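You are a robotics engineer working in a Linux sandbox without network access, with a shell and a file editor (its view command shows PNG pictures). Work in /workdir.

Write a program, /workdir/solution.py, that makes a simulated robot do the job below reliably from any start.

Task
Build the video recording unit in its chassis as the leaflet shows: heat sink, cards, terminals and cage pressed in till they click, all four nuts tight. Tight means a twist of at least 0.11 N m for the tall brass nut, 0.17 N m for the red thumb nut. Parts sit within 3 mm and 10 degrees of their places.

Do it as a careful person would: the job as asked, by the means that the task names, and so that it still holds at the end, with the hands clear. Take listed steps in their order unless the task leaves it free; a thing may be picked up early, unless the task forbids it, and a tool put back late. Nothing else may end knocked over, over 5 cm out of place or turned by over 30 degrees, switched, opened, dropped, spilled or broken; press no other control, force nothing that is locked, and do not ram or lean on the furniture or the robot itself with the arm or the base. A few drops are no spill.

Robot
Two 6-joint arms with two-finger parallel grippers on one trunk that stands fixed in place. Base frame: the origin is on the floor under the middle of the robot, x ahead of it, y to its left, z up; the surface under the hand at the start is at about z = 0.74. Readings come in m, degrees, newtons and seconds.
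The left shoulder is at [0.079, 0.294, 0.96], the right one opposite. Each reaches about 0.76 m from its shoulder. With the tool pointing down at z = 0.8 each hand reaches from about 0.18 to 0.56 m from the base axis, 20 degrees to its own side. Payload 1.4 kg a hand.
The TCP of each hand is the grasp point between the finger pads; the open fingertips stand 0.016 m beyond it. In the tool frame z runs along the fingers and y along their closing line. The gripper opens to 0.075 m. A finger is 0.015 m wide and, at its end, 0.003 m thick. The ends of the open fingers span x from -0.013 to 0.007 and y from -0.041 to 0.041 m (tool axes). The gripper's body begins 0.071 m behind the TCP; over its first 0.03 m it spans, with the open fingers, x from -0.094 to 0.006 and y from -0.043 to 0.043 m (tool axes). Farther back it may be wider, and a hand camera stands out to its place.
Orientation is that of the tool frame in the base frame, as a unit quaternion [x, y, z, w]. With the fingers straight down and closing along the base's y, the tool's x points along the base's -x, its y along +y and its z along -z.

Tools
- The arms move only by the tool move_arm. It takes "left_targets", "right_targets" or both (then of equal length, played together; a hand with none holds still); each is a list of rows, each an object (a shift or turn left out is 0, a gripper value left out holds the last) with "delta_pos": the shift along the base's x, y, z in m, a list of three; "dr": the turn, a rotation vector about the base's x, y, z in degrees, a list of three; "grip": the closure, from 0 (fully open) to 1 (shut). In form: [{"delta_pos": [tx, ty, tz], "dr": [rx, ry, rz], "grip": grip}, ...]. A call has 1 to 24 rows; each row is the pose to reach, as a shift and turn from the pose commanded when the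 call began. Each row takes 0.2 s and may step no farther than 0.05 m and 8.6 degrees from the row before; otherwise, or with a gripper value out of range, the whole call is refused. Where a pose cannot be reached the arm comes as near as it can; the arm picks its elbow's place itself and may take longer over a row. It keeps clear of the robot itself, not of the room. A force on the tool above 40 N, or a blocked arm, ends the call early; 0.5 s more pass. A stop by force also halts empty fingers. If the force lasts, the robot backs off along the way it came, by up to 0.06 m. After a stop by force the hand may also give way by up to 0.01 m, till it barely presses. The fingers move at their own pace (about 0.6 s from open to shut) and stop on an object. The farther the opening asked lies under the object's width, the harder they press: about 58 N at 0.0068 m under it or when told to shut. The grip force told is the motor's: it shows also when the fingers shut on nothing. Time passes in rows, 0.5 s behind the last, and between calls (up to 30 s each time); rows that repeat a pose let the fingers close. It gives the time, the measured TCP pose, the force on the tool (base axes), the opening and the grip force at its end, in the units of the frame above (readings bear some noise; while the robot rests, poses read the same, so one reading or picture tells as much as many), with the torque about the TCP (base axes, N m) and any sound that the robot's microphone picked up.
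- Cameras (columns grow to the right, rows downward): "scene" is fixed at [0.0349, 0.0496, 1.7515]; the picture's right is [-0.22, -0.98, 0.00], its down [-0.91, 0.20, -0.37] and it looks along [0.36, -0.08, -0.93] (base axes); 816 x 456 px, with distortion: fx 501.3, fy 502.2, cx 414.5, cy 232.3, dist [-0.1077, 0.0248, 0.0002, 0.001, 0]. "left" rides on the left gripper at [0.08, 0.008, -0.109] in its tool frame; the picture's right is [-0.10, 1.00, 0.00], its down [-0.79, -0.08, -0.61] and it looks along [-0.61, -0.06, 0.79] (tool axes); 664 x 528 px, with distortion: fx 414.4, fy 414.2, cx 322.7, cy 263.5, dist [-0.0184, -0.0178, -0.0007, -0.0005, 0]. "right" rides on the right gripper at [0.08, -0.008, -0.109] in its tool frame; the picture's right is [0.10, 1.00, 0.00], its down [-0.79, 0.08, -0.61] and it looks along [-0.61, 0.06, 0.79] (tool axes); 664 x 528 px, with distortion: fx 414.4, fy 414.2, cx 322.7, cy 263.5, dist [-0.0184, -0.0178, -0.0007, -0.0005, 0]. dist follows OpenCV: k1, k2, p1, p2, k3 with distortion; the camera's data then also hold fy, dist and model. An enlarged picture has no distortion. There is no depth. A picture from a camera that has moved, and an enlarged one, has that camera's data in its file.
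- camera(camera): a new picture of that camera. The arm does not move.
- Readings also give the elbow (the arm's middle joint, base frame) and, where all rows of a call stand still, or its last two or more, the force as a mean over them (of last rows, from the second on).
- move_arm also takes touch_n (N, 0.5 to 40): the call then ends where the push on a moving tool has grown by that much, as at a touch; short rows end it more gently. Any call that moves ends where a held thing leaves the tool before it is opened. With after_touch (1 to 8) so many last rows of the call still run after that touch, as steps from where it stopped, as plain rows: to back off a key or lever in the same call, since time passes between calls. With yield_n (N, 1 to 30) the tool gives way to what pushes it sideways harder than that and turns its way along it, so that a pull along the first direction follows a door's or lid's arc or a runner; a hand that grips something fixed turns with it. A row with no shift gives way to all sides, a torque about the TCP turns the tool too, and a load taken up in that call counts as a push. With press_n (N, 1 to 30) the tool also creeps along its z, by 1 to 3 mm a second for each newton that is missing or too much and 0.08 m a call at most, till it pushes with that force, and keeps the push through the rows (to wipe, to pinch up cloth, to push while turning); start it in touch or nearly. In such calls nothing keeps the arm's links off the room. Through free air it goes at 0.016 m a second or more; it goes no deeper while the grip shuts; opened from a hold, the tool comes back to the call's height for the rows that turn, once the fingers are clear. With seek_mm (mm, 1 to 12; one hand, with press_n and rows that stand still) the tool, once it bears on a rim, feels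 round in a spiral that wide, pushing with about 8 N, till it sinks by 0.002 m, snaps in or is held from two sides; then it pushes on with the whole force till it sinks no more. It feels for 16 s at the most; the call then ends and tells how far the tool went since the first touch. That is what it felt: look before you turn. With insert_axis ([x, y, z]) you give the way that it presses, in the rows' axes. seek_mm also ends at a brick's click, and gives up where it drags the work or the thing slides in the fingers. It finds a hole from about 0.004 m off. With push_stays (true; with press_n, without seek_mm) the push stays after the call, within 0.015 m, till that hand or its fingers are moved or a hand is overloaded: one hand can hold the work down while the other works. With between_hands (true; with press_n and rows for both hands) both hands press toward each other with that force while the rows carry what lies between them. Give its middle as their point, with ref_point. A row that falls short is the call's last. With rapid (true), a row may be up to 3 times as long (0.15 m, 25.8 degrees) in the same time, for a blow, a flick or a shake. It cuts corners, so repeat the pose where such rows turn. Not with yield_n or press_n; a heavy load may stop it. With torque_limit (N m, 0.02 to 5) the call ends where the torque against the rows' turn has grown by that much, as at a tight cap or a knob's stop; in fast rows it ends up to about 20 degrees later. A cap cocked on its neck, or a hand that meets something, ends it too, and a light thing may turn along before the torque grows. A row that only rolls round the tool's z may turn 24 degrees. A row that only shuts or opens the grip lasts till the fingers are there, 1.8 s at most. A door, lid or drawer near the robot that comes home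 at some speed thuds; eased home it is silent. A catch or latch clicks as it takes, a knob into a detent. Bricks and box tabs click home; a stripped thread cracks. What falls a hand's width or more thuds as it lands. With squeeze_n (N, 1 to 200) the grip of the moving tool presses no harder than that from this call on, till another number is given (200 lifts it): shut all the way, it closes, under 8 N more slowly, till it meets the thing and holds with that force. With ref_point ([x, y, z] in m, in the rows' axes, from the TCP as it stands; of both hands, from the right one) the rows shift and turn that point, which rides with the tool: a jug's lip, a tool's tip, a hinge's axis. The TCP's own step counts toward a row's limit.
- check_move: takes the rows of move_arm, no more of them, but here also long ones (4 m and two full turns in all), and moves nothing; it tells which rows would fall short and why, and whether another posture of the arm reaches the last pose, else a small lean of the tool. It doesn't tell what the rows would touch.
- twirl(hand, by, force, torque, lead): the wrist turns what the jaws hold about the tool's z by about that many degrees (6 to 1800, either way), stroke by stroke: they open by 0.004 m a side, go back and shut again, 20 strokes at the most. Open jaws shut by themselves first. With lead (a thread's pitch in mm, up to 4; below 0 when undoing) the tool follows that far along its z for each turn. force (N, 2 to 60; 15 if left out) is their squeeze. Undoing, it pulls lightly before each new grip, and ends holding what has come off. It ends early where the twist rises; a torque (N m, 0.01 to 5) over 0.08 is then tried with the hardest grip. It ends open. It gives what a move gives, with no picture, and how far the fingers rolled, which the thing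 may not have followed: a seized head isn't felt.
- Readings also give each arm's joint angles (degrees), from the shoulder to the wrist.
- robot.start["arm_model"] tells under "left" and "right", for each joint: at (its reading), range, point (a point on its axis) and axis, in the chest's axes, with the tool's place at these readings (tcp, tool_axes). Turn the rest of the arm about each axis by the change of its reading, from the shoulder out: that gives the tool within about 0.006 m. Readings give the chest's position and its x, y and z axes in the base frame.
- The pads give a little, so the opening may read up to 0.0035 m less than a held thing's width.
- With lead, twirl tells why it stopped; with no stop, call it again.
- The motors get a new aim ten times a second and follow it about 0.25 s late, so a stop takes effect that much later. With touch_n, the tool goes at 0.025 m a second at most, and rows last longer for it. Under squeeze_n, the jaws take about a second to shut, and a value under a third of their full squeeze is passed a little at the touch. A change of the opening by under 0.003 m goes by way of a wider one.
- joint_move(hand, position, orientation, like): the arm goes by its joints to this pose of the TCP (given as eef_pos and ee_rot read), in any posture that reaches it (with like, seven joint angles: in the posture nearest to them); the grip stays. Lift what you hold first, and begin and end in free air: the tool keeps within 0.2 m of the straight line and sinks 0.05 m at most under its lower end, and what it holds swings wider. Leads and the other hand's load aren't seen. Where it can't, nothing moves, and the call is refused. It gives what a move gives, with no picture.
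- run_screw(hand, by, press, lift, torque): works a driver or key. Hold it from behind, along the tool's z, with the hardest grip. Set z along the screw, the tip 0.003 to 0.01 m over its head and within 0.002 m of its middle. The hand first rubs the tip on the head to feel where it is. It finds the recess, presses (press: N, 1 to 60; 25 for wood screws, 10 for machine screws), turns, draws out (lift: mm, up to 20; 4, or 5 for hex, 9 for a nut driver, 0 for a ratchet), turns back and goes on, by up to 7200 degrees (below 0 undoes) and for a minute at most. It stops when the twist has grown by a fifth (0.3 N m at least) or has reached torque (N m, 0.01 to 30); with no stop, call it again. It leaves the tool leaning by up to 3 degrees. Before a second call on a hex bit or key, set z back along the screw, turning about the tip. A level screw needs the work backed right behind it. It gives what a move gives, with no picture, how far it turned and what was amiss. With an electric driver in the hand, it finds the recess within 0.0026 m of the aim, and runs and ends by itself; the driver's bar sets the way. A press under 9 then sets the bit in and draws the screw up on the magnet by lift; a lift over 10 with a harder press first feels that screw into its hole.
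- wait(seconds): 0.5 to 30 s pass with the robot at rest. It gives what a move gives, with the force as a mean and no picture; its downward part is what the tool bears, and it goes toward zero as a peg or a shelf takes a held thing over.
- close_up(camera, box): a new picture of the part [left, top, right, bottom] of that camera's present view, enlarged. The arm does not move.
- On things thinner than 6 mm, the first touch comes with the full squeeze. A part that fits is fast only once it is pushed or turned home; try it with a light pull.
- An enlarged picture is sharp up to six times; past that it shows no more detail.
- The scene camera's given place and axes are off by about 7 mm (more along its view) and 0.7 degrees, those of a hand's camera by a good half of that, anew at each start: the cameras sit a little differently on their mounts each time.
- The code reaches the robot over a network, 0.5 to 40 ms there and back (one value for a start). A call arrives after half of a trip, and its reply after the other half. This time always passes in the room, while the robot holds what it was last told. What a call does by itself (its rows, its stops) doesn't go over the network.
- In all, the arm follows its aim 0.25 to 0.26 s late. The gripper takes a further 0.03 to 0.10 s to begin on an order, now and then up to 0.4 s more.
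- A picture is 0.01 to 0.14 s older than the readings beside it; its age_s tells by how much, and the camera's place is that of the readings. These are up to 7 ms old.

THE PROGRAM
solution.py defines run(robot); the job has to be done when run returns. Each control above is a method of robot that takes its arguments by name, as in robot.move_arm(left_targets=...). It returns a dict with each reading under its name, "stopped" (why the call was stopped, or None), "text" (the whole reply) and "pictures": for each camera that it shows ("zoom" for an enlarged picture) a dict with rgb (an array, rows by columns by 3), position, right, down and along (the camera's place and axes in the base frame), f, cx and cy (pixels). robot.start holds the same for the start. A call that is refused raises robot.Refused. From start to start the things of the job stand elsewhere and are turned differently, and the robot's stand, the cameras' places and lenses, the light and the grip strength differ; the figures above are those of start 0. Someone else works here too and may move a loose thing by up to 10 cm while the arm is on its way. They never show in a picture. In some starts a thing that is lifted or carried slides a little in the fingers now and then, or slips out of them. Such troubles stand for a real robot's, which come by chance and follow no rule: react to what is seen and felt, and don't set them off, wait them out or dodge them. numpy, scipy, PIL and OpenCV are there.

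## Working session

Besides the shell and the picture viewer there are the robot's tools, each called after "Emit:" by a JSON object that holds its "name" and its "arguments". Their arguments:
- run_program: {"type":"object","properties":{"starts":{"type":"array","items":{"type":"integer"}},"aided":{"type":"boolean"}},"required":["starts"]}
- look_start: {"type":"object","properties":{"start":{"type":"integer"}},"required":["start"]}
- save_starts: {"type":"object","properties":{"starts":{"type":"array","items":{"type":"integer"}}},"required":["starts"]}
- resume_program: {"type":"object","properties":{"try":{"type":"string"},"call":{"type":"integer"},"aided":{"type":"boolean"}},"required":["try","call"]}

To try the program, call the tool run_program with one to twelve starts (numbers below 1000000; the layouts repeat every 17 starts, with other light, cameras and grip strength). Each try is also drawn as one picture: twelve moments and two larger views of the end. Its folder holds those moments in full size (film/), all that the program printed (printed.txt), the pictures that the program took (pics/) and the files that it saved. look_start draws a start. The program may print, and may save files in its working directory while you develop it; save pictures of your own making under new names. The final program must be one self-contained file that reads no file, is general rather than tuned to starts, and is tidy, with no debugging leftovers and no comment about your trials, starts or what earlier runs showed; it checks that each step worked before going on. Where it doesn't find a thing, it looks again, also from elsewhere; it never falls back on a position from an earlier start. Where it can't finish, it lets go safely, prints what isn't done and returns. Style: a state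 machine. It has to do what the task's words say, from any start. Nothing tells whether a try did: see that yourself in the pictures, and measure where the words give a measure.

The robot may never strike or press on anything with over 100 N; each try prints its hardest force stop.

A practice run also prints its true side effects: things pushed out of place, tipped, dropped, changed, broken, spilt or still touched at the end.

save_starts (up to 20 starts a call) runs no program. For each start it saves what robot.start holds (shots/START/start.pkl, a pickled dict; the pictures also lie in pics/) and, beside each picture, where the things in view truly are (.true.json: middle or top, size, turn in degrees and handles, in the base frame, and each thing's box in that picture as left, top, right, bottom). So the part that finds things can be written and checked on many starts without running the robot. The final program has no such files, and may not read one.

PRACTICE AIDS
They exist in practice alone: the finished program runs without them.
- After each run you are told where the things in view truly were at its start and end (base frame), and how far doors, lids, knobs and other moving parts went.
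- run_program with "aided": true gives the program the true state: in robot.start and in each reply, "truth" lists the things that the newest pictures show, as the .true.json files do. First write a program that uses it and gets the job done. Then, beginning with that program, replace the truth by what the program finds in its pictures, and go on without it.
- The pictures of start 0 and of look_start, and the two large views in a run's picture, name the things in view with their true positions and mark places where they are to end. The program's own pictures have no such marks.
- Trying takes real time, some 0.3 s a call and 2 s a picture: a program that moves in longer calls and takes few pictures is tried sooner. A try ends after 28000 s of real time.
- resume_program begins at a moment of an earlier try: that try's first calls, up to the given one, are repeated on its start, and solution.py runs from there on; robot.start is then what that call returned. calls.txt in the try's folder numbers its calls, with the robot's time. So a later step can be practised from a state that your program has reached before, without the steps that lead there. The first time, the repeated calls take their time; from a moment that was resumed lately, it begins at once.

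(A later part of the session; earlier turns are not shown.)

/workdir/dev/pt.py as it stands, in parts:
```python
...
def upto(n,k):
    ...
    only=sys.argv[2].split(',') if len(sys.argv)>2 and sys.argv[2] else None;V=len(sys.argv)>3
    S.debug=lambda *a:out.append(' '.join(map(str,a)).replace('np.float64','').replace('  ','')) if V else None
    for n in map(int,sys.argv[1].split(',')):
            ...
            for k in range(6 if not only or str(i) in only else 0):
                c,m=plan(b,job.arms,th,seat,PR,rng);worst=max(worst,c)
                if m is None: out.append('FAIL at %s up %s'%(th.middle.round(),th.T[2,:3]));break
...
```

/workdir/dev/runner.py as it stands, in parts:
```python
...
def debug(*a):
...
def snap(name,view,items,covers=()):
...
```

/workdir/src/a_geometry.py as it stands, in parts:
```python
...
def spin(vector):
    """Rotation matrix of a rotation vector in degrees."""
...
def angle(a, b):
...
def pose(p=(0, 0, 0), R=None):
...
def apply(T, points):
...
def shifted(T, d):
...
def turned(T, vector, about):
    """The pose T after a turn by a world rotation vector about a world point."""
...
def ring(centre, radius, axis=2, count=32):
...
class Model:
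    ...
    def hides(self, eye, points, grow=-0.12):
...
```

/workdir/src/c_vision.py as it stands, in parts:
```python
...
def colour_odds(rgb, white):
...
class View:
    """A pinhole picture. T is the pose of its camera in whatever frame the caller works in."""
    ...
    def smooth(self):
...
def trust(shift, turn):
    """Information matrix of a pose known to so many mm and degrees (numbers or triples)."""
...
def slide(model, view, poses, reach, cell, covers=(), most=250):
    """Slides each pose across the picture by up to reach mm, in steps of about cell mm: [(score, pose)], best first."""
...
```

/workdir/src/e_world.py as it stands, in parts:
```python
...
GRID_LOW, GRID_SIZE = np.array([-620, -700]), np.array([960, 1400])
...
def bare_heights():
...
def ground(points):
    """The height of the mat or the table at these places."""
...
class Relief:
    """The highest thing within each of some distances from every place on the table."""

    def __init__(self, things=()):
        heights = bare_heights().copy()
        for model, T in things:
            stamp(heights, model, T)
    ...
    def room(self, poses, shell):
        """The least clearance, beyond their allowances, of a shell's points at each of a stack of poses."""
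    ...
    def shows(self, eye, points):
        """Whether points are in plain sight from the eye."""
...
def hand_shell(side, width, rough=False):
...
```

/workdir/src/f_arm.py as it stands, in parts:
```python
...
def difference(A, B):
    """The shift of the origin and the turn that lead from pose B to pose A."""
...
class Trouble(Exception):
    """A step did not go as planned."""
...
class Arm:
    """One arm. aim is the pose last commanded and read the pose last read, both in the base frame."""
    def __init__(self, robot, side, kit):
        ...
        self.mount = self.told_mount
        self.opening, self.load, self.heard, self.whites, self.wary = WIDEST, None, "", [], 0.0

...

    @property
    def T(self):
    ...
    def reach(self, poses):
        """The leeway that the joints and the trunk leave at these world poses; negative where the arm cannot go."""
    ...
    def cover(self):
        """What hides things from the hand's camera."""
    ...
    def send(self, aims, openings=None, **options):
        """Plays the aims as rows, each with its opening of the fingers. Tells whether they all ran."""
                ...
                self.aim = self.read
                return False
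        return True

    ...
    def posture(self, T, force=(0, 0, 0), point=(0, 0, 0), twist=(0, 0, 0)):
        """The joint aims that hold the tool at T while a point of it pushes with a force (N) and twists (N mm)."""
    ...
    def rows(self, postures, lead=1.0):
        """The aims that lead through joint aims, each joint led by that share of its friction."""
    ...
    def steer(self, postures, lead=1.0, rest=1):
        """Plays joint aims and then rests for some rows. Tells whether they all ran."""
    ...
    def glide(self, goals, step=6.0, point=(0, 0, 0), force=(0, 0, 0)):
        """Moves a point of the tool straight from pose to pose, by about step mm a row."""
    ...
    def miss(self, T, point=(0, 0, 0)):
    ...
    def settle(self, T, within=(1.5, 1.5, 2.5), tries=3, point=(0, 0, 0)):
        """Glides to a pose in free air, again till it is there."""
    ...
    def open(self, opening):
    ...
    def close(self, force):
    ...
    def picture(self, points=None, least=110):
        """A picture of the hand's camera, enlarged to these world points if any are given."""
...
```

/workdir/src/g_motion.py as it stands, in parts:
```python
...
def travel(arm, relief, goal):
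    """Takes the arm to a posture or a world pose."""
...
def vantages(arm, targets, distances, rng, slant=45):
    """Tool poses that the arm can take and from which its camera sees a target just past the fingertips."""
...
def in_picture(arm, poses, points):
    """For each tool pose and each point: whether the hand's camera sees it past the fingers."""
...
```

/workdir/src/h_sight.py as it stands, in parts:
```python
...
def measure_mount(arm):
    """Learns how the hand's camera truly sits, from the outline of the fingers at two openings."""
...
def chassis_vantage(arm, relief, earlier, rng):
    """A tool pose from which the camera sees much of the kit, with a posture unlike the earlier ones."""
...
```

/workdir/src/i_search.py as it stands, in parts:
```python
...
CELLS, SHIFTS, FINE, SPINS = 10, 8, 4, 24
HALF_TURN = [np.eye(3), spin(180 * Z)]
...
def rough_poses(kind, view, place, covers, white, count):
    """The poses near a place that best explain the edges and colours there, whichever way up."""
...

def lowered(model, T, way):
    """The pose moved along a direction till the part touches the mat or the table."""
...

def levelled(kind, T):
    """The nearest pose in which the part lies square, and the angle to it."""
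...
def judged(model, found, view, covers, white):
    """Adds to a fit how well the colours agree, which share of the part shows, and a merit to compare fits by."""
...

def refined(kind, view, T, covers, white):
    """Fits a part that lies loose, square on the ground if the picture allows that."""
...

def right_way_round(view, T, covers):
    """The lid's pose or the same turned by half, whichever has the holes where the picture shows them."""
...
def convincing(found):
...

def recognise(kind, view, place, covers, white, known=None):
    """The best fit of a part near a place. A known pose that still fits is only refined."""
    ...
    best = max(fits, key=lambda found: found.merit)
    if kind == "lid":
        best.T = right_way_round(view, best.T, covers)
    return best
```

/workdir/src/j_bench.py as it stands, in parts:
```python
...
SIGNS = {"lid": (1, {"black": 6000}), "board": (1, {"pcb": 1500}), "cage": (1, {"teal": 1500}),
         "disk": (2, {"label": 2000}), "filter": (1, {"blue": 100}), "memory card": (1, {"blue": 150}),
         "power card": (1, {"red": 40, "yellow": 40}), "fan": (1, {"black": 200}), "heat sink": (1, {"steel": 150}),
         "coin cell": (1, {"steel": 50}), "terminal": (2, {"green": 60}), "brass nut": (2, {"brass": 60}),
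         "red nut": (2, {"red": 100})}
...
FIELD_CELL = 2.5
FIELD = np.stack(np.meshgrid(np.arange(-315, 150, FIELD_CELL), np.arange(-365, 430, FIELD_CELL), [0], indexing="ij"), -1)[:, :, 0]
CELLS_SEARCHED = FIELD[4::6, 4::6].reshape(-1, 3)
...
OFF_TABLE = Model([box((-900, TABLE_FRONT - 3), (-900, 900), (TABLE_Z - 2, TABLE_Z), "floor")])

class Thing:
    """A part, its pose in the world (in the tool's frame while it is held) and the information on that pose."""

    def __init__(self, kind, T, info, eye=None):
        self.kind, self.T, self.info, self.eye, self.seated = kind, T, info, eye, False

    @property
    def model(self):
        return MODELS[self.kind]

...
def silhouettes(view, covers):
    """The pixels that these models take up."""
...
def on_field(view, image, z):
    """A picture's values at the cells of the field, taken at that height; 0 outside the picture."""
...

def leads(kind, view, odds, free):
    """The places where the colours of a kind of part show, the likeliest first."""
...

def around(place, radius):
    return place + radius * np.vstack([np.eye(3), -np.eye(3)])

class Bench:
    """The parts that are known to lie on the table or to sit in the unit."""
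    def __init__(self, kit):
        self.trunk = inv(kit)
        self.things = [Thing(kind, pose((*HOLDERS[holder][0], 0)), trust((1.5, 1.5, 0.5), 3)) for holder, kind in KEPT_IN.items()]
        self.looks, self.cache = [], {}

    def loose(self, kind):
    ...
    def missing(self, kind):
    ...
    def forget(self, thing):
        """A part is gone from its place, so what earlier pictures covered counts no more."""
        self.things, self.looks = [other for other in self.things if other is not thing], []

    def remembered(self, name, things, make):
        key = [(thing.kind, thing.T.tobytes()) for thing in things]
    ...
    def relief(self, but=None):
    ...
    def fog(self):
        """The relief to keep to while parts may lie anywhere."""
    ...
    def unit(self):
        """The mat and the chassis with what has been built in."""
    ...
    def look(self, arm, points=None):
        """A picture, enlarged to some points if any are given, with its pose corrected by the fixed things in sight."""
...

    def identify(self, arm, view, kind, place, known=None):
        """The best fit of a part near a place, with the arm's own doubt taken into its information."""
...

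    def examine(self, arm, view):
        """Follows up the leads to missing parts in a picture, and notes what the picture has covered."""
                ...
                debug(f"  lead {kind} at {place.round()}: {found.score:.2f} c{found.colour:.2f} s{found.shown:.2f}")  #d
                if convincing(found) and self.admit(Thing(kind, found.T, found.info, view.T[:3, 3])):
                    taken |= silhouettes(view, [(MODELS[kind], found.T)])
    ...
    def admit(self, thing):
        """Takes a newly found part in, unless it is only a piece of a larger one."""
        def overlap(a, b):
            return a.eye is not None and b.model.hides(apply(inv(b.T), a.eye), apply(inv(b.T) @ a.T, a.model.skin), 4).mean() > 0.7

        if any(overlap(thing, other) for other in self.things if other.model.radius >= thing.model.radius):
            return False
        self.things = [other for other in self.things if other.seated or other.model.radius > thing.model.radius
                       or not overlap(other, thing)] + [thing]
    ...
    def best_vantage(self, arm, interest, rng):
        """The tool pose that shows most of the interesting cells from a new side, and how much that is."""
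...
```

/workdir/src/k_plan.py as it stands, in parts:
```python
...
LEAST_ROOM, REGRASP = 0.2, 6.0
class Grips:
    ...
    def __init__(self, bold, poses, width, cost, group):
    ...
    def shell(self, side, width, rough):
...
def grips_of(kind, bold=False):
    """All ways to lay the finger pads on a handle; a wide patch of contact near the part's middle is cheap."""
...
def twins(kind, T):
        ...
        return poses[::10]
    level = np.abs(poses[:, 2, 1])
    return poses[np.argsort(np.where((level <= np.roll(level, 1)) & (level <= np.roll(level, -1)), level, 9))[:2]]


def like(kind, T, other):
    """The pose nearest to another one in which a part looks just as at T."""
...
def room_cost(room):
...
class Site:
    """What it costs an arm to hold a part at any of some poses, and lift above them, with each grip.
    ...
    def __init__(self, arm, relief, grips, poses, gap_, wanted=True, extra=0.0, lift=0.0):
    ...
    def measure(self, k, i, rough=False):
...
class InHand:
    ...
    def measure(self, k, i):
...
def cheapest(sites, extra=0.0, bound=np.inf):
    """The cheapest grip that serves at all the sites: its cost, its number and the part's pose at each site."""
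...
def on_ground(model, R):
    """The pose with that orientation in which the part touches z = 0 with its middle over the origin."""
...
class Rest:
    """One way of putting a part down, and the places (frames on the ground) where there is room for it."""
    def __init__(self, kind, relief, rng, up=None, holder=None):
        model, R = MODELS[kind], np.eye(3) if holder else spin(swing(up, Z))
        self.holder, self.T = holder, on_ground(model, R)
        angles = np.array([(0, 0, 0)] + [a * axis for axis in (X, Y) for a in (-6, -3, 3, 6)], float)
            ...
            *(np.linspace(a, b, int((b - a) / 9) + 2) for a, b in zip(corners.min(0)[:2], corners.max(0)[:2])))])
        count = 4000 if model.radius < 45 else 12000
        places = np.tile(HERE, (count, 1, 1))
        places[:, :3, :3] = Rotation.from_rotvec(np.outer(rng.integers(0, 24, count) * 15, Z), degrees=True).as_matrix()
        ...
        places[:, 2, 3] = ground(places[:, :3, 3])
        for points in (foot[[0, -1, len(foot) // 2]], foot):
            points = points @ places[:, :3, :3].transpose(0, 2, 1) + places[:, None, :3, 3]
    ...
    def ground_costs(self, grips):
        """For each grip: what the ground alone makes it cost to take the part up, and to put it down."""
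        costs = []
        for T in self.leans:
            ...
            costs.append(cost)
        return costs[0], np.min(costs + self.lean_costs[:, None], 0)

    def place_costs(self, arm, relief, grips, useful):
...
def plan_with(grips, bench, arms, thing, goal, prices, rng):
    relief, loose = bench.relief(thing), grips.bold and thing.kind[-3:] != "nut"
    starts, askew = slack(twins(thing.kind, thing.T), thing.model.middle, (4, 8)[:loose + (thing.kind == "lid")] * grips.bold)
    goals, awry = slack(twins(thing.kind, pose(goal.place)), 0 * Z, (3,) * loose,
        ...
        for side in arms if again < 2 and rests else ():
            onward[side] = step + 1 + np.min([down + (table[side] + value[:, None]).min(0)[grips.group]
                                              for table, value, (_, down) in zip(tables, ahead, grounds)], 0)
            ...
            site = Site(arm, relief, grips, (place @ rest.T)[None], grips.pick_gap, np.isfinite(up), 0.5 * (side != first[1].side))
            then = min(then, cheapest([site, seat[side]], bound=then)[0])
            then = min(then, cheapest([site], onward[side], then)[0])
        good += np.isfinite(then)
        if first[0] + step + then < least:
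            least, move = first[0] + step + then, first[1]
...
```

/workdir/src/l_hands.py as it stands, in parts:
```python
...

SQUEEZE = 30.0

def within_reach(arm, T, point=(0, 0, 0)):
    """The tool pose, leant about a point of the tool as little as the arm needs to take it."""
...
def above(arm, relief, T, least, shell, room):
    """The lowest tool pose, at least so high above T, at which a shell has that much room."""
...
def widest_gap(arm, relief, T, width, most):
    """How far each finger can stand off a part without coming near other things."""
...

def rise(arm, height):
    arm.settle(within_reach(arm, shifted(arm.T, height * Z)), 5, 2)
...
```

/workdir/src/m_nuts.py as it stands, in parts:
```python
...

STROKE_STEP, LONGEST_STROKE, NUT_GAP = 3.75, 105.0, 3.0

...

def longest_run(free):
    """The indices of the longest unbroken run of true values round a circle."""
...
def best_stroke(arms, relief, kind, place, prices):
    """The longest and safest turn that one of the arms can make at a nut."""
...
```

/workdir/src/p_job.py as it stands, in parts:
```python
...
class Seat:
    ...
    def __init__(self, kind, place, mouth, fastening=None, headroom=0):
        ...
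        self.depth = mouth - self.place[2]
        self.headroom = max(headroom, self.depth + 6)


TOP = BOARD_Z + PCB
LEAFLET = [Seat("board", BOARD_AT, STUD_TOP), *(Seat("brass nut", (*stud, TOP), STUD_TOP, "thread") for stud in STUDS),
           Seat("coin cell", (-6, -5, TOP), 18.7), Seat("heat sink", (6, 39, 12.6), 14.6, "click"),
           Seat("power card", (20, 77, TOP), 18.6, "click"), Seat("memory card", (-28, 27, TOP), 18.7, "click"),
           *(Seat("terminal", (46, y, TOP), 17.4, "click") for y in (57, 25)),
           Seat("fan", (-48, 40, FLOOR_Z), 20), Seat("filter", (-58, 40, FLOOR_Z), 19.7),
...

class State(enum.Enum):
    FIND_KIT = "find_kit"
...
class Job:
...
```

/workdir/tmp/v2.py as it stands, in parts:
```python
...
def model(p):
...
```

```bash
cd /workdir && python - <<'EOF'
def sub(f,a,b,n=1):
    s=open('src/'+f).read();assert s.count(a)>=1,(f,a);open('src/'+f,'w').write(s.replace(a,b) if n==0 else s.replace(a,b,n))
sub('k_plan.py','''        count = 4000 if model.radius < 45 else 12000
''','''        if kind == "lid":
            foot = foot[(np.abs(foot) == np.abs(foot).max(0))[:, :2].any(1)]
        count = int(np.interp(model.radius, (40, 70, 130), (4000, 12000, 60000)))
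''')
sub('k_plan.py','''        for points in (foot[[0, -1, len(foot) // 2]], foot):''','''        for points in (foot[[0, -1]], foot[::7], foot):''')
sub('k_plan.py','(4, 8)[:loose + (thing.kind == "lid")] * grips.bold','(4, 8, 12)[:3 if thing.kind == "lid" else loose] * grips.bold')
EOF
export OMP_NUM_THREADS=1; (python dev/pt.py 0,9,1 14 & python dev/pt.py 2,7,16 14; wait) | cut -c1-600
cat > tmp/l3.py <<'EOF'
import sys; sys.path.insert(0,'/workdir/dev')
from pt import *
for n in range(17):
    T,K=truth(n)
    print(n,*[(t['name'][:9],(1000*np.array(t['centre'])-K).round(),t['tilt']) for t in T if t['tilt'] not in (0,90,180) and t['name'] in KIND])
EOF
python tmp/l3.py | sed 's/np.float64//g;s/array//g;s/  */ /g'
```

```text
== 0 [0. 0.] 14lid[14r w28 9>9 grou; 7l w28 50>50] 2s
== 9 [0. 0.] 14lid[16r w28 9>8 grou; 10l w28 57>57] 1s
== 2 [  50. -100.] term? 14lid[44r w28 8>3 grou; 27r~2 w28 39>39] 3s
== 1 [50. 50.] 14lid[45r w28 12>9 grou; 27l~2 w28 66>66] 2s
== 7 [50. 50.] 14lid[45r w28 12>5 grou; 16r w28 29>29 grou; 14l w28 0>0 grou; 14l w28 0>0 grou; 14l w28 0>0 grou; 14l w28 0>0 grou] 2s
== 16 [  0. -50.] fan? 14lid[28r~2 w28 33>33] 1s
0 ('coin cell', ([-171., 78., 10.]), 3) ('power car', ([-276., 170., 6.]), 1)
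1 ('coin cell', ([-171., 78., 10.]), 3)
2 ('coin cell', ([-171., 78., 10.]), 3) ('cooling f', ([-276., -216., 15.]), 17) ('heat sink', ([-100., 302., 7.]), 21) ('disk cage', ([-264., -7., 18.]), 15)
3 ('coin cell', ([-171., 78., 10.]), 3) ('power car', ([-150., 307., 0.]), 75)
4 ('main boar', ([ 3., 192., 15.]), 9) ('coin cell', ([-171., 78., 10.]), 3) ('power car', ([-269., 48., 6.]), 1)
5 ('coin cell', ([-171., 78., 10.]), 3) ('heat sink', ([-262., 99., 7.]), 23) ('alarm ter', ([-150., 8., 10.]), 4)
6 ('coin cell', ([-171., 78., 10.]), 3) ('heat sink', ([-158., 302., 6.]), 27) ('red thumb', ([-188., -350., 4.]), 130)
7 ('coin cell', ([-171., 78., 10.]), 3)
8 ('coin cell', ([-171., 78., 10.]), 3)
9 ('coin cell', ([-171., 78., 10.]), 3) ('cooling f', ([-269., 248., 16.]), 23) ('power car', ([-134., 359., 6.]), 1)
10 ('coin cell', ([-171., 78., 10.]), 3)
11 ('main boar', ([ 15., 181., 14.]), 5) ('coin cell', ([-171., 78., 10.]), 3) ('cooling f', ([-277., -243., 15.]), 16)
12 ('main boar', ([ 24., 196., 15.]), 7) ('coin cell', ([-170., 78., 10.]), 3) ('power car', ([-151., -1., 16.]), 9) ('red thumb', ([-263., -163., -1.]), 23)
13 ('main boar', ([-222., 198., 10.]), 4) ('coin cell', ([-171., 78., 10.]), 3) ('power car', ([-270., 19., -2.]), 89)
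14 ('coin cell', ([-171., 78., 10.]), 3) ('red thumb', ([-268., -324., -1.]), 39)
15 ('coin cell', ([-170., 78., 10.]), 3)
16 ('coin cell', ([-171., 78., 10.]), 3)
```

```bash
cd /workdir && cat > tmp/l4.py <<'EOF'
import sys; sys.path.insert(0,'/workdir/dev')
from pt import *
n=int(sys.argv[1]);job,b=upto(n,14);th=b.loose('lid')[0];rng=np.random.default_rng(0);seat=LEAFLET[14]
for bold in (False,True):
  g=grips_of('lid',bold);rel=b.relief(th)
  r=Rest('lid',rel,rng,up=Z);P=r.places;print(len(P),'places',np.unique(np.c_[(P[:,:2,3]/40).round()*40,np.degrees(np.arctan2(P[:,1,0],P[:,0,0])).round()],axis=0).astype(int).tolist()[:60] if not bold else '')
  for side,arm in job.arms.items():
    s=Site(arm,rel,g,pose(seat.place)[None],g.release_gap,lift=seat.headroom);k,i=np.nonzero(np.isfinite(s.cost));s.measure(k,i);i=np.flatnonzero(np.isfinite(s.cost[0]))
    print(side,len(i),sorted({(round(np.degrees(np.arctan2(g.poses[j][1,2],-g.poses[j][2,2]))),int(g.poses[j][0,1])) for j in i}),(s.cost[0]+g.cost).min())
    if len(i):
        for T in P[:450:30]:
            p=Site(arm,rel,g,(T@r.T)[None],g.pick_gap);c=cheapest([p,s])[0];print('   ',T[:2,3].round(),round(np.degrees(np.arctan2(T[1,0],T[0,0]))),round(c,1),round(arm.reach(T@r.T@g.poses[i]).max()),end=';')
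        print()
EOF
OMP_NUM_THREADS=1 python tmp/l4.py 7 | sed 's/  */ /g'
```

```text
38 places [[-160, -200, -90], [-160, -200, 0], [-160, -200, 90], [-160, -200, 180], [-160, -160, 180], [-160, 0, 0], [-160, 80, 0], [-160, 80, 180], [-160, 360, -90], [-160, 400, -90], [-160, 400, 90], [-120, -200, 90], [-120, 200, -75], [0, -200, 0], [0, -200, 180]]
left 53 [(-66, 1), (-63, -1), (-63, 1), (-60, -1), (-60, 1), (-57, -1), (-54, -1)] 6.705991235345549
 [-179. 387.] 90 26.5 4; [-157. -209.] 0 24.6 42;
right 0 [] inf
38 places 
left 212 [(-66, -1), (-66, 1), (-63, -1), (-63, 1), (-60, -1), (-60, 1), (-57, -1), (-54, -1)] 6.579922623414831
 [-176. 77.] 0 7.7 24; [-170. 388.] 90 25.6 6;
right 0 [] inf
```

```bash
cd /workdir && python - <<'EOF'
def sub(f,a,b,n=1):
    s=open('src/'+f).read();assert s.count(a)>=1,(f,a);open('src/'+f,'w').write(s.replace(a,b) if n==0 else s.replace(a,b,n))
sub('e_world.py','''    def __init__(self, things=()):
        heights = bare_heights().copy()
''','''    def __init__(self, things, alone=False):
        heights = np.zeros(GRID_SIZE, np.int16) if alone else bare_heights().copy()
''')
sub('k_plan.py','''        """For each grip: what the ground alone makes it cost to take the part up, and to put it down."""
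''','''        """For each grip: what the ground and the part itself make it cost to take the part up, and to put it down."""
''')
sub('k_plan.py','''        return costs[0], np.min(costs + self.lean_costs[:, None], 0)
''','''        up, relief = np.full(len(grips.cost), np.inf), Relief([(self.model, self.T)], alone=True)
        for width, rough in itertools.product(np.unique(grips.width), (True, False)):
            some = (grips.width == width) & np.isfinite(costs[0] if rough else up)
            up[some] = room_cost(relief.room(self.T @ grips.poses[some], grips.shell("left", width + 2 * grips.pick_gap, rough)))
        return up, np.min(costs + self.lean_costs[:, None], 0)
''')
sub('k_plan.py','self.holder, self.T = holder, on_ground(model, R)','self.model, self.holder, self.T = model, holder, on_ground(model, R)')
sub('k_plan.py','''            then = min(then, cheapest([site, seat[side]], bound=then)[0])
            then = min(then, cheapest([site], onward[side], then)[0])
        good += np.isfinite(then)
''','''            then = min(then, cheapest([site, seat[side]], up, then)[0])
            then = min(then, cheapest([site], up + onward[side], then)[0])
        good += np.isfinite(then)
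''')
sub('k_plan.py','onward[side] = step + 1 + np.min(','onward[side] = step + prices["delay"] + np.min(')
EOF
sed -i 's/^PR=.*/PR=dict(left=0,right=0,regrasp=6,direct=0,delay=1)/; s/c,m=plan(b,job.arms,th,seat,PR,rng)/c,m=plan(b,job.arms,th,seat,dict(PR,delay=1+4*k),rng)/' dev/pt.py
export OMP_NUM_THREADS=1; (python dev/pt.py 0,9,1,4 14 & python dev/pt.py 2,7,16 14; wait) | cut -c1-600
```

```text
== 0 [0. 0.] 14lid[15r w28 9>9 grou; 7l w28 50>50] 2s
== 9 [0. 0.] 14lid[17r w28 9>8 grou; 10l w28 57>57] 1s
== 2 [  50. -100.] term? 14lid[47r w28 8>3 grou; 27r~2 w28 39>39] 6s
== 1 [50. 50.] 14lid[49r w28 12>9 grou; 27l~2 w28 66>66] 2s
== 4 [   0. -100.] term? 14lid[9r w28 3>3 grou; 3r w28 32>32] 1s
== 7 [50. 50.] 14lid[49r w28 12>5 grou; 26l~2 w28 66>66] 3s
== 16 [  0. -50.] fan? 14lid[28r~2 w28 33>33] 1s
```

```bash
cd /workdir && python - <<'EOF'
def sub(f,a,b,n=1):
    s=open('src/'+f).read();assert s.count(a)>=1,(f,a);open('src/'+f,'w').write(s.replace(a,b) if n==0 else s.replace(a,b,n))
def cut(f,a,b,new):
    s=open('src/'+f).read();i=s.index(a);j=s.index(b,i) if b else len(s);open('src/'+f,'w').write(s[:i]+new+s[j:])
# ---- search with a base height
cut('i_search.py','def lowered(','def levelled(','''def lowered(model, T, way, base):
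    """The pose moved along a direction till the part touches the mat, the table or a level base."""
    for _ in range(3):
        points = apply(T, model.skin)
        T = shifted(T, -way / way[2] * np.percentile(points[:, 2] - np.maximum(ground(points), base), 1))
    return T


''')
cut('i_search.py','def refined(','def right_way_round(','''def blurs_for(model):
    return tuple(np.geomspace(model.radius / CELLS, max(0.22, model.radius / 150), 5))


def refined(kind, view, T, covers, white, base):
    """Fits a part that lies loose, square on the ground if the picture allows that."""
    model, eye = MODELS[kind], view.T[:3, 3]
    blurs = blurs_for(model)
    T = lowered(model, T, apply(T, model.middle) - eye, base)
    found = fit(model, [view], T, trust((10, 10, 3), 15), blurs, covers, most=250)
    square, lean = levelled(kind, found.T)
    if lean < 25:
        square = lowered(model, square, apply(square, model.middle) - eye, base)
        prior = trust((5, 5, 3 if base > 0 else 0.5), (0.4, 0.4, 10))
        square = fit(model, [view], square, prior, blurs[2 * (lean < 4):], covers, most=250)
        found = square if square.score > found.score - 0.03 else found
    return judged(model, found, view, covers, white)


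''')
cut('i_search.py','def recognise(',None,'''def recognise(kind, view, place, covers, white, known=None, base=TABLE_Z):
    """The best fit of a part near a place. A known pose that still fits is only refined."""
    fits = [] if known is None else [refined(kind, view, known, covers, white, base)]
    if fits and fits[0].score > 0.7 and fits[0].colour > 0.05:
        return fits[0]
    fits += [refined(kind, view, T, covers, white, base) for T in rough_poses(kind, view, place, covers, white, 7)]
    best = max(fits, key=lambda found: found.merit)
    if kind == "lid" and (known is None or gap(best.T, known)[0] > 8 or gap(best.T, known)[1] % 175 > 10):
        best.T = right_way_round(view, best.T, covers)
    elif kind == "lid" and gap(best.T, known)[1] > 90:
        best.T = best.T @ pose(R=HALF_TURN[1])
    return best
''')
# ---- bench
cut('j_bench.py','class Thing:','    @property','''class Thing:
    """A part, its pose in the world (in the tool's frame while it is held) and the eye that found it there.
    A part that is aloft may lie on other things, so that it takes two pictures to tell its height."""

    def __init__(self, kind, T, eye=None, aloft=False):
        self.kind, self.T, self.eye, self.aloft = kind, T, eye, aloft
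        self.seated = self.located = False

''')
sub('j_bench.py','Thing(kind, pose((*HOLDERS[holder][0], 0)), trust((1.5, 1.5, 0.5), 3))','Thing(kind, pose((*HOLDERS[holder][0], 0)))')
cut('j_bench.py','def leads(','def around(','''def leads(kind, view, odds, free, base=0.0, apart=1.7):
    """The places where the colours of a kind of part show, the likeliest first, so many of its radii apart."""
    model = MODELS[kind]
    z = base + min(model.high[2] / 2, 8 if model.radius < 60 else 40)
    size = int(1.3 * model.radius / FIELD_CELL) | 1
    strength = np.min([cv2.boxFilter(on_field(view, np.clip(2.5 * odds[..., COLOURS.index(colour)] - 0.75, 0, 1) * free, z),
                                     -1, (size, size), normalize=False) * FIELD_CELL ** 2 / area
                       for colour, area in SIGNS[kind][1].items()], 0)
    strength = cv2.blur(strength, (size // 2 | 1,) * 2)
    places = []
    while strength.max() > 1 and len(places) < 150:
        place = FIELD[np.unravel_index(strength.argmax(), strength.shape)]
        places.append(place + z * Z)
        strength[np.linalg.norm(FIELD - place, axis=2) < apart * model.radius] = 0
    return places


''')
cut('j_bench.py','    def identify(','    def examine(','''    def base(self, place, radius, but=None):
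        """The height of what a part at this place would lie on, if that is not the mat or the table."""
        heights = self.relief(but).height(ring(place, 0.5 * radius))
        return float(np.median(heights)) if np.median(heights) > 2 else TABLE_Z

    def identify(self, arm, view, kind, place, known=None, base=TABLE_Z):
        """The best fit of a part near a place."""
        model = MODELS[kind]
        covers = arm.cover() + self.covers(view.T[:3, 3], place, 1.5 * model.radius, known)
        if known and known.located:
            found = judged(model, fit(model, [view], known.T, trust(1.5, 2), blurs_for(model)[1:], covers), view, covers, arm.white)
        else:
            found = recognise(kind, view, place, covers, arm.white, known and known.T, base)
        snap(f"{kind} {found.score:.2f} c{found.colour:.2f} s{found.shown:.2f}", view, [(model, found.T)], covers)  #d
        return found

    def triangulate(self, thing, views, whites):
        """The best fit of a part to two pictures from different sides, at whatever height it lies."""
        model, starts = thing.model, [thing.T]
        covers = [self.covers(view.T[:3, 3], thing.middle, 1.5 * model.radius, thing) for view in views]
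        for k, view in enumerate(views):
            T = recognise(thing.kind, view, thing.middle, covers[k], whites[k], None, self.base(thing.middle, model.radius, thing)).T
            way = unit(apply(T, model.middle) - view.T[:3, 3])
            poses = [shifted(T, d * way) for d in np.arange(-21, 22, 1.5)]
            starts += [T for _, T in slide(model, views[1 - k], poses, 1.2, 0.6, covers[1 - k])[:1]]
        fits = [fit(model, views, T, trust(8, 10), blurs_for(model), covers[0] + covers[1]) for T in starts]
        best = max(fits, key=lambda found: found.score + 0.03 * (found is fits[0]))
        for k, view in enumerate(views):  #d
            snap(f"two views {best.score:.2f}", view, [(model, best.T)], covers[k])  #d
        return max((judged(model, copy.copy(best), *each) for each in zip(views, covers, whites)), key=lambda found: found.colour)

    def rummage(self, arm, view, kind, near):
        """Seeks a lost part on top of the unit, the holders and the other parts. Tells whether it was found."""
        radius = MODELS[kind].radius
        alike = [thing for thing in self.things if thing.kind == kind]
        taken = silhouettes(view, [*arm.cover(), (OFF_TABLE, HERE), (SURROUNDINGS, HERE), (TRUNK_SEEN, self.trunk)]
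                            + [(thing.model, thing.T) for thing in alike])
        level = max(self.base(near, 60), 0)
        places = leads(kind, view, colour_odds(view.smooth(), arm.white), ~taken, level, 1.0)
        for place in sorted(places, key=lambda place: np.linalg.norm((place - near)[:2]))[:24]:
            if in_picture(arm, arm.T[None], around(place, 0.5 * radius)).mean() > 0.6:
                base = self.base(place, radius)
                found = self.identify(arm, arm.picture(around(place, 1.5 * radius + 6)), kind, place, base=base)
                thing = Thing(kind, found.T, view.T[:3, 3], True)
                debug(f"  rummage {kind} at {place.round()}: {found.score:.2f} c{found.colour:.2f} s{found.shown:.2f}")  #d
                if convincing(found) and not self.refuted(thing) and not any(overlap(thing, other) for other in alike):
                    self.things.append(thing)
                    return True
        return False

    def refuted(self, thing):
        """Whether a closer look has shown twice that such a part does not lie there."""
        return sum(kind == thing.kind and np.linalg.norm(place - thing.middle) < 10 for kind, place in self.misses) > 1

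''')
sub('j_bench.py','Thing(kind, found.T, found.info, view.T[:3, 3])','Thing(kind, found.T, view.T[:3, 3])')
cut('j_bench.py','''        def overlap(a, b):''','''            return False
        self.things = [other''','''        if self.refuted(thing) or any(overlap(thing, other) for other in self.things if other.model.radius >= thing.model.radius):
''')
sub('j_bench.py','class Bench:','''def overlap(a, b):
    """Whether one part, as the eye that found it saw it, lies mostly within the outline of another."""
    return a.eye is not None and b.model.hides(apply(inv(b.T), a.eye), apply(inv(b.T) @ a.T, a.model.skin), 4).mean() > 0.7


class Bench:''')
sub('j_bench.py','self.looks, self.cache = [], {}','self.looks, self.misses, self.cache = [], [], {}')
sub('j_bench.py','''if other is not thing], []
''','''if other is not thing], []
        self.misses.append((thing.kind, thing.middle))
''')
s=open('src/j_bench.py').read()
s+='''
    def side_vantage(self, arm, place, radius, eyes, rng):
        """The tool pose that best shows a place from another side than the eyes did, and how good it is."""
        poses = vantages(arm, np.tile(place, (700, 1)), (180 + radius, 270 + 1.5 * radius), rng, 45)[:120]
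        poses = poses[self.fog().room(poses, arm.shell()) > TRANSIT_ROOM]
        if not len(poses):
            return None, 0.0
        points, relief = around(place, 0.7 * radius), self.relief()
        worth = in_picture(arm, poses, points).mean(1) ** 2
        for k, eye in enumerate((poses @ arm.mount)[:, :3, 3]):
            worth[k] *= (0.1 + relief.shows(eye, points + 0.3 * radius * Z).mean()) * unit(eye - place)[2]
            worth[k] *= min([angle(eye - place, other - place) for other in eyes] + [45])
        return poses[worth.argmax()], worth.max()
'''
open('src/j_bench.py','w').write(s)
sub('k_plan.py','''    level = np.abs(poses[:, 2, 1])
    return poses[np.argsort(np.where((level <= np.roll(level, 1)) & (level <= np.roll(level, -1)), level, 9))[:2]]
''','''    level = np.abs(poses[:180, 2, 1]).argmin()
    return poses[(level + np.add.outer((0, 180), (0, -12, 12, -24, 24, -36, 36)).ravel()) % 360]
''')
# ---- hands
cut('l_hands.py','def rise(',None,'''def way_down(arm, relief, T, height):
    """The sideways shift that leaves the hand and its load the most room as they come down to a height over T."""
    shifts = np.array([0 * X] + [r * spin(a * Z) @ X for r in (4, 8) for a in range(0, 360, 45)])
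    rooms = [relief.room(np.array([shifted(T, shift + h * Z) for h in np.arange(height, height + 90, 12)]), arm.shell()).min()
             for shift in shifts]
    return shifts[np.argmax(np.minimum(rooms, 6) - 0.1 * np.linalg.norm(shifts, axis=1))]


def feasible(arm, relief, T, width):
    """Whether the arm can take a tool pose with the fingers that far apart."""
    return arm.reach(T[None])[0] > 0.5 and relief.room(T[None], hand_shell(arm.side, width) * np.float32([1, 1, 1, 0]))[0] > -0.3


def rise(arm, height):
    arm.settle(within_reach(arm, shifted(arm.T, height * Z)), 5, 2)


def look_at(bench, arm, thing):
    """A picture enlarged to the place where a part was last known to lie."""
    return bench.look(arm, around(thing.middle, 1.4 * thing.model.radius + 5))[0]


def descend(arm, tool, height):
    """Comes straight down to a tool pose from that high above it."""
    arm.settle(within_reach(arm, shifted(tool, height * Z)))
    arm.glide([tool], 5.0)
    for _ in range(2):
        if arm.miss(tool)[2] > -3.5 and np.abs(arm.miss(tool)).max() > 1.3:
            arm.glide([tool])
    debug(f"  at grip: miss {arm.miss(tool).round(1)} {gap(tool, arm.T)[1]:.1f} force {arm.force}")  #d
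    if np.abs(arm.miss(tool)).max() > 3:
        raise Trouble("the fingers did not get round the part")


def shut_on(arm, width):
    return max(width - 4, 0.25 * width) < arm.width < width + 2.5


def take(bench, arm, thing, move):
    """From above the part: goes down round it, shuts the fingers and lifts it."""
    tool, model = move.start @ move.pick, thing.model
    arm.opening = move.width + 2 * widest_gap(arm, bench.relief(thing), tool, move.width, 6)
    tips = apply(tool, [(x, 0, FINGER[0][0]) for x in (FINGER[0][1], FINGER_FRONT)])[:, 2].min()
    descend(arm, tool, apply(move.start, model.corners)[:, 2].max() + 6 - tips)
    x, _, z, _, turn, _ = difference(inv(move.start @ move.grip) @ arm.T, HERE)
    arm.close(SQUEEZE)
    debug(f"  closed: width {arm.width:.1f} of {move.width:.1f} squeeze {arm.squeeze} miss {arm.miss(tool).round(1)}")  #d
    askew = angle(move.pick[:3, 1], move.grip[:3, 1])
    if not shut_on(arm, move.width + 0.2 * askew):
        raise Trouble(f"the fingers did not close on the {thing.kind}")
    bench.things.remove(thing)
    arm.load = Thing(thing.kind, inv(move.grip @ pose((x, 0, z), spin(turn * Y))))
    arm.anchor = arm.load.T
    rise(arm, 22 + 0.017 * askew * model.radius)


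def look_at_load(bench, arm):
    """Learns from one pair of pictures where the arm is and how the part sits in its fingers.
    Tells whether the part has slid from where the fingers took it."""
    load, model, T = arm.load, arm.load.model, arm.T
    if arm.width < EMPTY:
        raise Trouble(f"the {load.kind} has slipped out")
    view, _ = bench.look(arm, around(apply(T, load.middle), 1.3 * model.radius + 14))
    covers = arm.cover()[:1] + bench.covers(view.T[:3, 3], apply(T, load.middle), model.radius + 10)
    view.T, covers = arm.mount, [(other, inv(arm.T) @ where) for other, where in covers]
    blurs, tcp = (1.2, 0.8, 0.5, 0.3, max(0.22, model.radius / 300)), np.zeros(3)
    found = fit(model, [view], load.T, trust((1.2, 0.3, 1.2), (1.5, 2.5, 1.5)), blurs, covers, tcp, arm.anchor)
    starts = slide(model, view, [turned(load.T, a * Y, tcp) for a in range(-30, 31, 6)], 14, 0.7, covers)[:3]
    other = max([found] + [fit(model, [view], start, trust((5, 0.4, 5), (1.5, 12, 1.5)), blurs, covers, tcp, arm.anchor)
                           for _, start in starts], key=lambda f: f.score)
    slid = other.score > found.score + 0.06
    debug(f"  held {found.score:.2f}/{other.score:.2f} n{found.count} from anchor {difference((other if slid else found).T @ inv(arm.anchor), HERE).round(1)}", "SLID" * slid)  #d
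    load.T = other.T if slid else found.T
    arm.anchor = load.T if slid else arm.anchor
    snap(f"held {found.score:.2f}/{other.score:.2f}", view, [(model, load.T), (bench.unit(), inv(arm.T))], covers + [(model, load.T)])  #d
    return slid


def hold_at(arm, goal, height=0.0):
    """The tool pose that holds the load so far above a pose."""
    return shifted(like(arm.load.kind, goal, arm.T @ arm.load.T), height * Z) @ inv(arm.load.T)


def load_offset(arm, goal):
    """The shift and turn by which the load is off a pose."""
    held = arm.T @ arm.load.T
    return difference(held, like(arm.load.kind, goal, held))


def push(arm, T, force, slant=0.0):
    """Presses the load down with a force, slanted by a share of the hand's lean, while the tool keeps to T."""
    foot = arm.load.T[:3, 3]
    done = arm.steer([arm.posture(T, force * unit(slant * T[:3, 2] - (1 - slant) * Z), foot)], 0, 0)
    debug(f"   push {force:.0f}: off {(-arm.miss(T, foot)).round(1)} turn {difference(arm.T, T)[3:].round(1)} F {arm.force} w {arm.width:.1f} {arm.heard}")  #d
    return done


def wiggle(arm, T, force, sideways):
    """Rubs the load round a pose under a light push, so that it finds its way in."""
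    foot = arm.load.T[:3, 3]
    pulls = [spin(a * Z) @ X * sideways * min(a / 360, (1080 - a) / 120, 1) for a in range(60, 1081, 60)]
    arm.steer([arm.posture(T, pull - force * Z, foot) for pull in pulls], 0)
    debug(f"   wiggle: off {(-arm.miss(T, foot)).round(1)} turn {difference(arm.T, T)[3:].round(1)} {arm.heard}")  #d


def withdraw(bench, arm):
    """Rises clear with empty fingers and opens them."""
    arm.load = None
    arm.settle(above(arm, bench.relief(), arm.T, 20, hand_shell(arm.side, WIDEST), 3), 5, 2)
    arm.open(WIDEST)


def part_fingers(bench, arm, but=None):
    """Stops pressing and opens the fingers as far as there is room."""
    arm.steer([arm.q], 0)
    width = arm.width + 1
    arm.open(width + 2 * widest_gap(arm, bench.relief(but), arm.T, width, 5))


def let_go(bench, arm):
    """Opens the fingers and rises clear. Gives the part as it should now lie."""
    thing = Thing(arm.load.kind, arm.T @ arm.load.T)
    part_fingers(bench, arm)
    bench.things.append(thing)
    arm.load = None
    return thing
''')
sub('l_hands.py','SQUEEZE = 30.0','SQUEEZE, EMPTY = 50.0, 0.6')
sub('l_hands.py','"""Opens the fingers and rises clear. Gives the part as it should now lie."""','"""Opens the fingers. Gives the part as it should now lie."""')
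sub('f_arm.py','self.opening, self.load, self.heard, self.whites, self.wary = WIDEST, None, "", [], 0.0','self.opening, self.load, self.anchor = WIDEST, None, None\n        self.heard, self.whites, self.wary = "", [], 0.0')
# ---- nuts
cut('m_nuts.py','STROKE_STEP,','def longest_run(','''STROKE_STEP, LONGEST_STROKE, NUT_GAP, NUT_SQUEEZE = 3.75, 105.0, 3.0, 44.0
TIGHT = {"brass nut": 0.11, "red nut": 0.17}
THREAD = 4.5


class Stroke:
    """The tool poses of a clockwise turn about a nut's axis, and the arm that makes it."""

    def __init__(self, arm, tools, width, nut):
        self.arm, self.tools, self.width, self.nut = arm, tools, width, nut
        self.degrees = STROKE_STEP * (len(tools) - 1)

    def postures(self, order, force=(0, 0, 0)):
        tools = self.tools[::order]
        steps = sorted({1, *range(1, len(tools), 2), len(tools) - 1})
        return [self.arm.posture(tools[k], force, apply(inv(tools[k]), self.nut)) for k in steps]

    def regrip(self):
        """Opens the fingers, turns back round the nut and shuts them."""
        arm = self.arm
        aims = [arm.aim] + arm.rows(self.postures(-1))
        if not arm.send(aims + aims[-1:] * 2, [self.width + 2 * NUT_GAP] * (len(aims) + 1) + [0], squeeze_n=NUT_SQUEEZE):
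            raise Trouble("the arm was stopped at the nut")

    def turn(self, stages=1):
        """Turns the nut in so many stages. Gives the twist (N m) that it bears after each."""
        arm, postures, twists = self.arm, np.array(self.postures(1, -1.5 * Z)), []
        if not shut_on(arm, self.width):
            raise Trouble("the fingers did not close on the nut")
        for stage in np.array_split(postures, min(stages, len(postures))):
            if not arm.steer(stage):
                raise Trouble("the arm was stopped at the nut")
            twists.append(arm.moment[2] + np.cross(arm.T[:3, 3] - self.nut, arm.force)[2] / 1000)
        return np.array(twists)


''')
cut('p_job.py','class State(',None,'''# Where a part is aimed at in successive tries: along the camera's line of sight and across it.
DITHER = ((0, 0), (1.5, 0), (-1.5, 0), (0, 0), (0, 1.3), (0, -1.3), (2.6, 0), (-2.6, 0))


class State(enum.Enum):
    FIND_KIT = "find_kit"
    SURVEY = "survey"
    NEXT_STEP = "next_step"
    SEARCH = "search"
    LOCATE = "locate"
    PLAN = "plan"
    APPROACH = "approach"
    GRIP = "grip"
    CARRY = "carry"
    ALIGN = "align"
    LOWER = "lower"
    PRESS = "press"
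    RELEASE = "release"
    INSPECT = "inspect"
    REACH_NUT = "reach_nut"
    TURN_NUT = "turn_nut"
    TEST_NUT = "test_nut"
    RECOVER = "recover"
    GIVE_UP = "give_up"
    FINISH = "finish"
    DONE = "done"


class Progress:
    """How far one step of the leaflet has got."""

    def __init__(self):
        self.thing = self.move = self.origin = self.lost_at = self.stroke = self.free_twist = None
        self.aside, self.fast = np.zeros(3), False
        self.looks = self.plans = self.regrasps = self.tries = self.tries_before = self.troubles = self.misgrips = 0
        self.strokes = self.turned = self.firm = 0


class Job:
    """Each state is a method that does one step, checks it and returns the next state."""

    def __init__(self, robot):
        self.robot, self.state, self.rng = robot, State.FIND_KIT, np.random.default_rng(0)
        self.arms, self.arm, self.bench = {}, None, None
        self.todo, self.now, self.ending = list(LEAFLET), Progress(), False

    def step(self):
        try:
            self.state = getattr(self, self.state.value)()
        except (Trouble, self.robot.Refused, np.linalg.LinAlgError) as trouble:
            debug(f"TROUBLE in {self.state.value}: {trouble}")  #d
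            self.now.troubles += 1
            self.now.misgrips += self.state is State.GRIP
            self.state = {State.GIVE_UP: State.FINISH, State.FINISH: State.DONE}.get(self.state, State.RECOVER)

    @property
    def seat(self):
        return self.todo[0]

    @property
    def depth(self):
        """How far above the end of the move the part begins to enter its place."""
        move = self.now.move
        if move.onto == "seat":
            return self.seat.depth - (move.end[2, 3] - move.rest[2, 3]) * (self.seat.kind != "fan")
        return HOLDERS[move.onto][2] if move.onto in HOLDERS else 0

    def park(self, arm):
        travel(arm, self.bench.relief() if arm is self.arm else self.bench.fog(), PARK * (SIDES[arm.side], 1, 1, 1, 1, 1))

    def use(self, arm):
        """Lets this arm work: the other one gets out of its way, and the first time its errors are learnt."""
        if arm is not self.arm:
            self.park(next(other for other in self.arms.values() if other is not arm))
            self.arm = arm
        if arm.mount is arm.told_mount:
            measure_mount(arm)
        for _ in range(8):
            sightings = [sighting[0] for sighting in arm.calibration.sightings]
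            if len(sightings) >= 3 and arm.whites:
                return
            travel(arm, self.bench.fog(), chassis_vantage(arm, self.bench.fog(), sightings, self.rng))
            view, score = self.bench.look(arm)
            debug(f"{arm.side} sighting {score:.2f}")  #d
            if score and len(sightings) >= 2 and arm.whites:
                self.bench.examine(arm, view)
        raise Trouble(f"the {arm.side} camera does not find the kit")

    def go_and_look(self, offer, loyalty, points=None):
        """Takes the arm with the best offer (tool pose and worth) there. Gives its picture and that worth."""
        offers = [(*offer(arm), arm) for arm in self.arms.values()]
        T, worth, arm = max(offers, key=lambda offer: offer[1] * (loyalty if offer[2] is self.arm else 1))
        debug(f"search {arm.side} gains {[round(o[1]) for o in offers]} missing {[k for k in SIGNS if self.bench.missing(k)]}")  #d
        if T is None:
            raise Trouble("no place to look from")
        known = len(arm.calibration.sightings) >= 3
        self.use(arm)
        travel(arm, self.bench.fog(), T if known else offer(arm)[0])
        return self.bench.look(arm, points)[0], max(offer[1] for offer in offers)

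    def explore(self, interest):
        """Looks from where most of the interesting cells show. Gives how much that was worth."""
        self.now.looks += 1
        view, worth = self.go_and_look(lambda arm: self.bench.best_vantage(arm, interest, self.rng), 2.5)
        self.bench.examine(self.arm, view)
        return worth

    def lose(self, place):
        """The part is no longer where it was: it is sought round that place."""
        self.bench.forget(self.now.thing)
        self.now.thing, self.now.lost_at, self.now.looks = None, place * (1, 1, 0), 0
        self.now.troubles += 1
        return State.SEARCH

    def find_kit(self):
        kit = find_kit(View(self.robot.start["pictures"]["scene"])).T
        self.arms = {side: Arm(self.robot, side, kit) for side in SIDES}
        self.bench = Bench(kit)
        self.use(self.arms["left"])
        return State.SURVEY

    def survey(self):
        if any(map(self.bench.missing, SIGNS)) and self.now.looks < 12 and self.explore(np.ones(len(CELLS_SEARCHED))) > 25:
            return State.SURVEY
        return State.NEXT_STEP

    def next_step(self):
        self.now = Progress()
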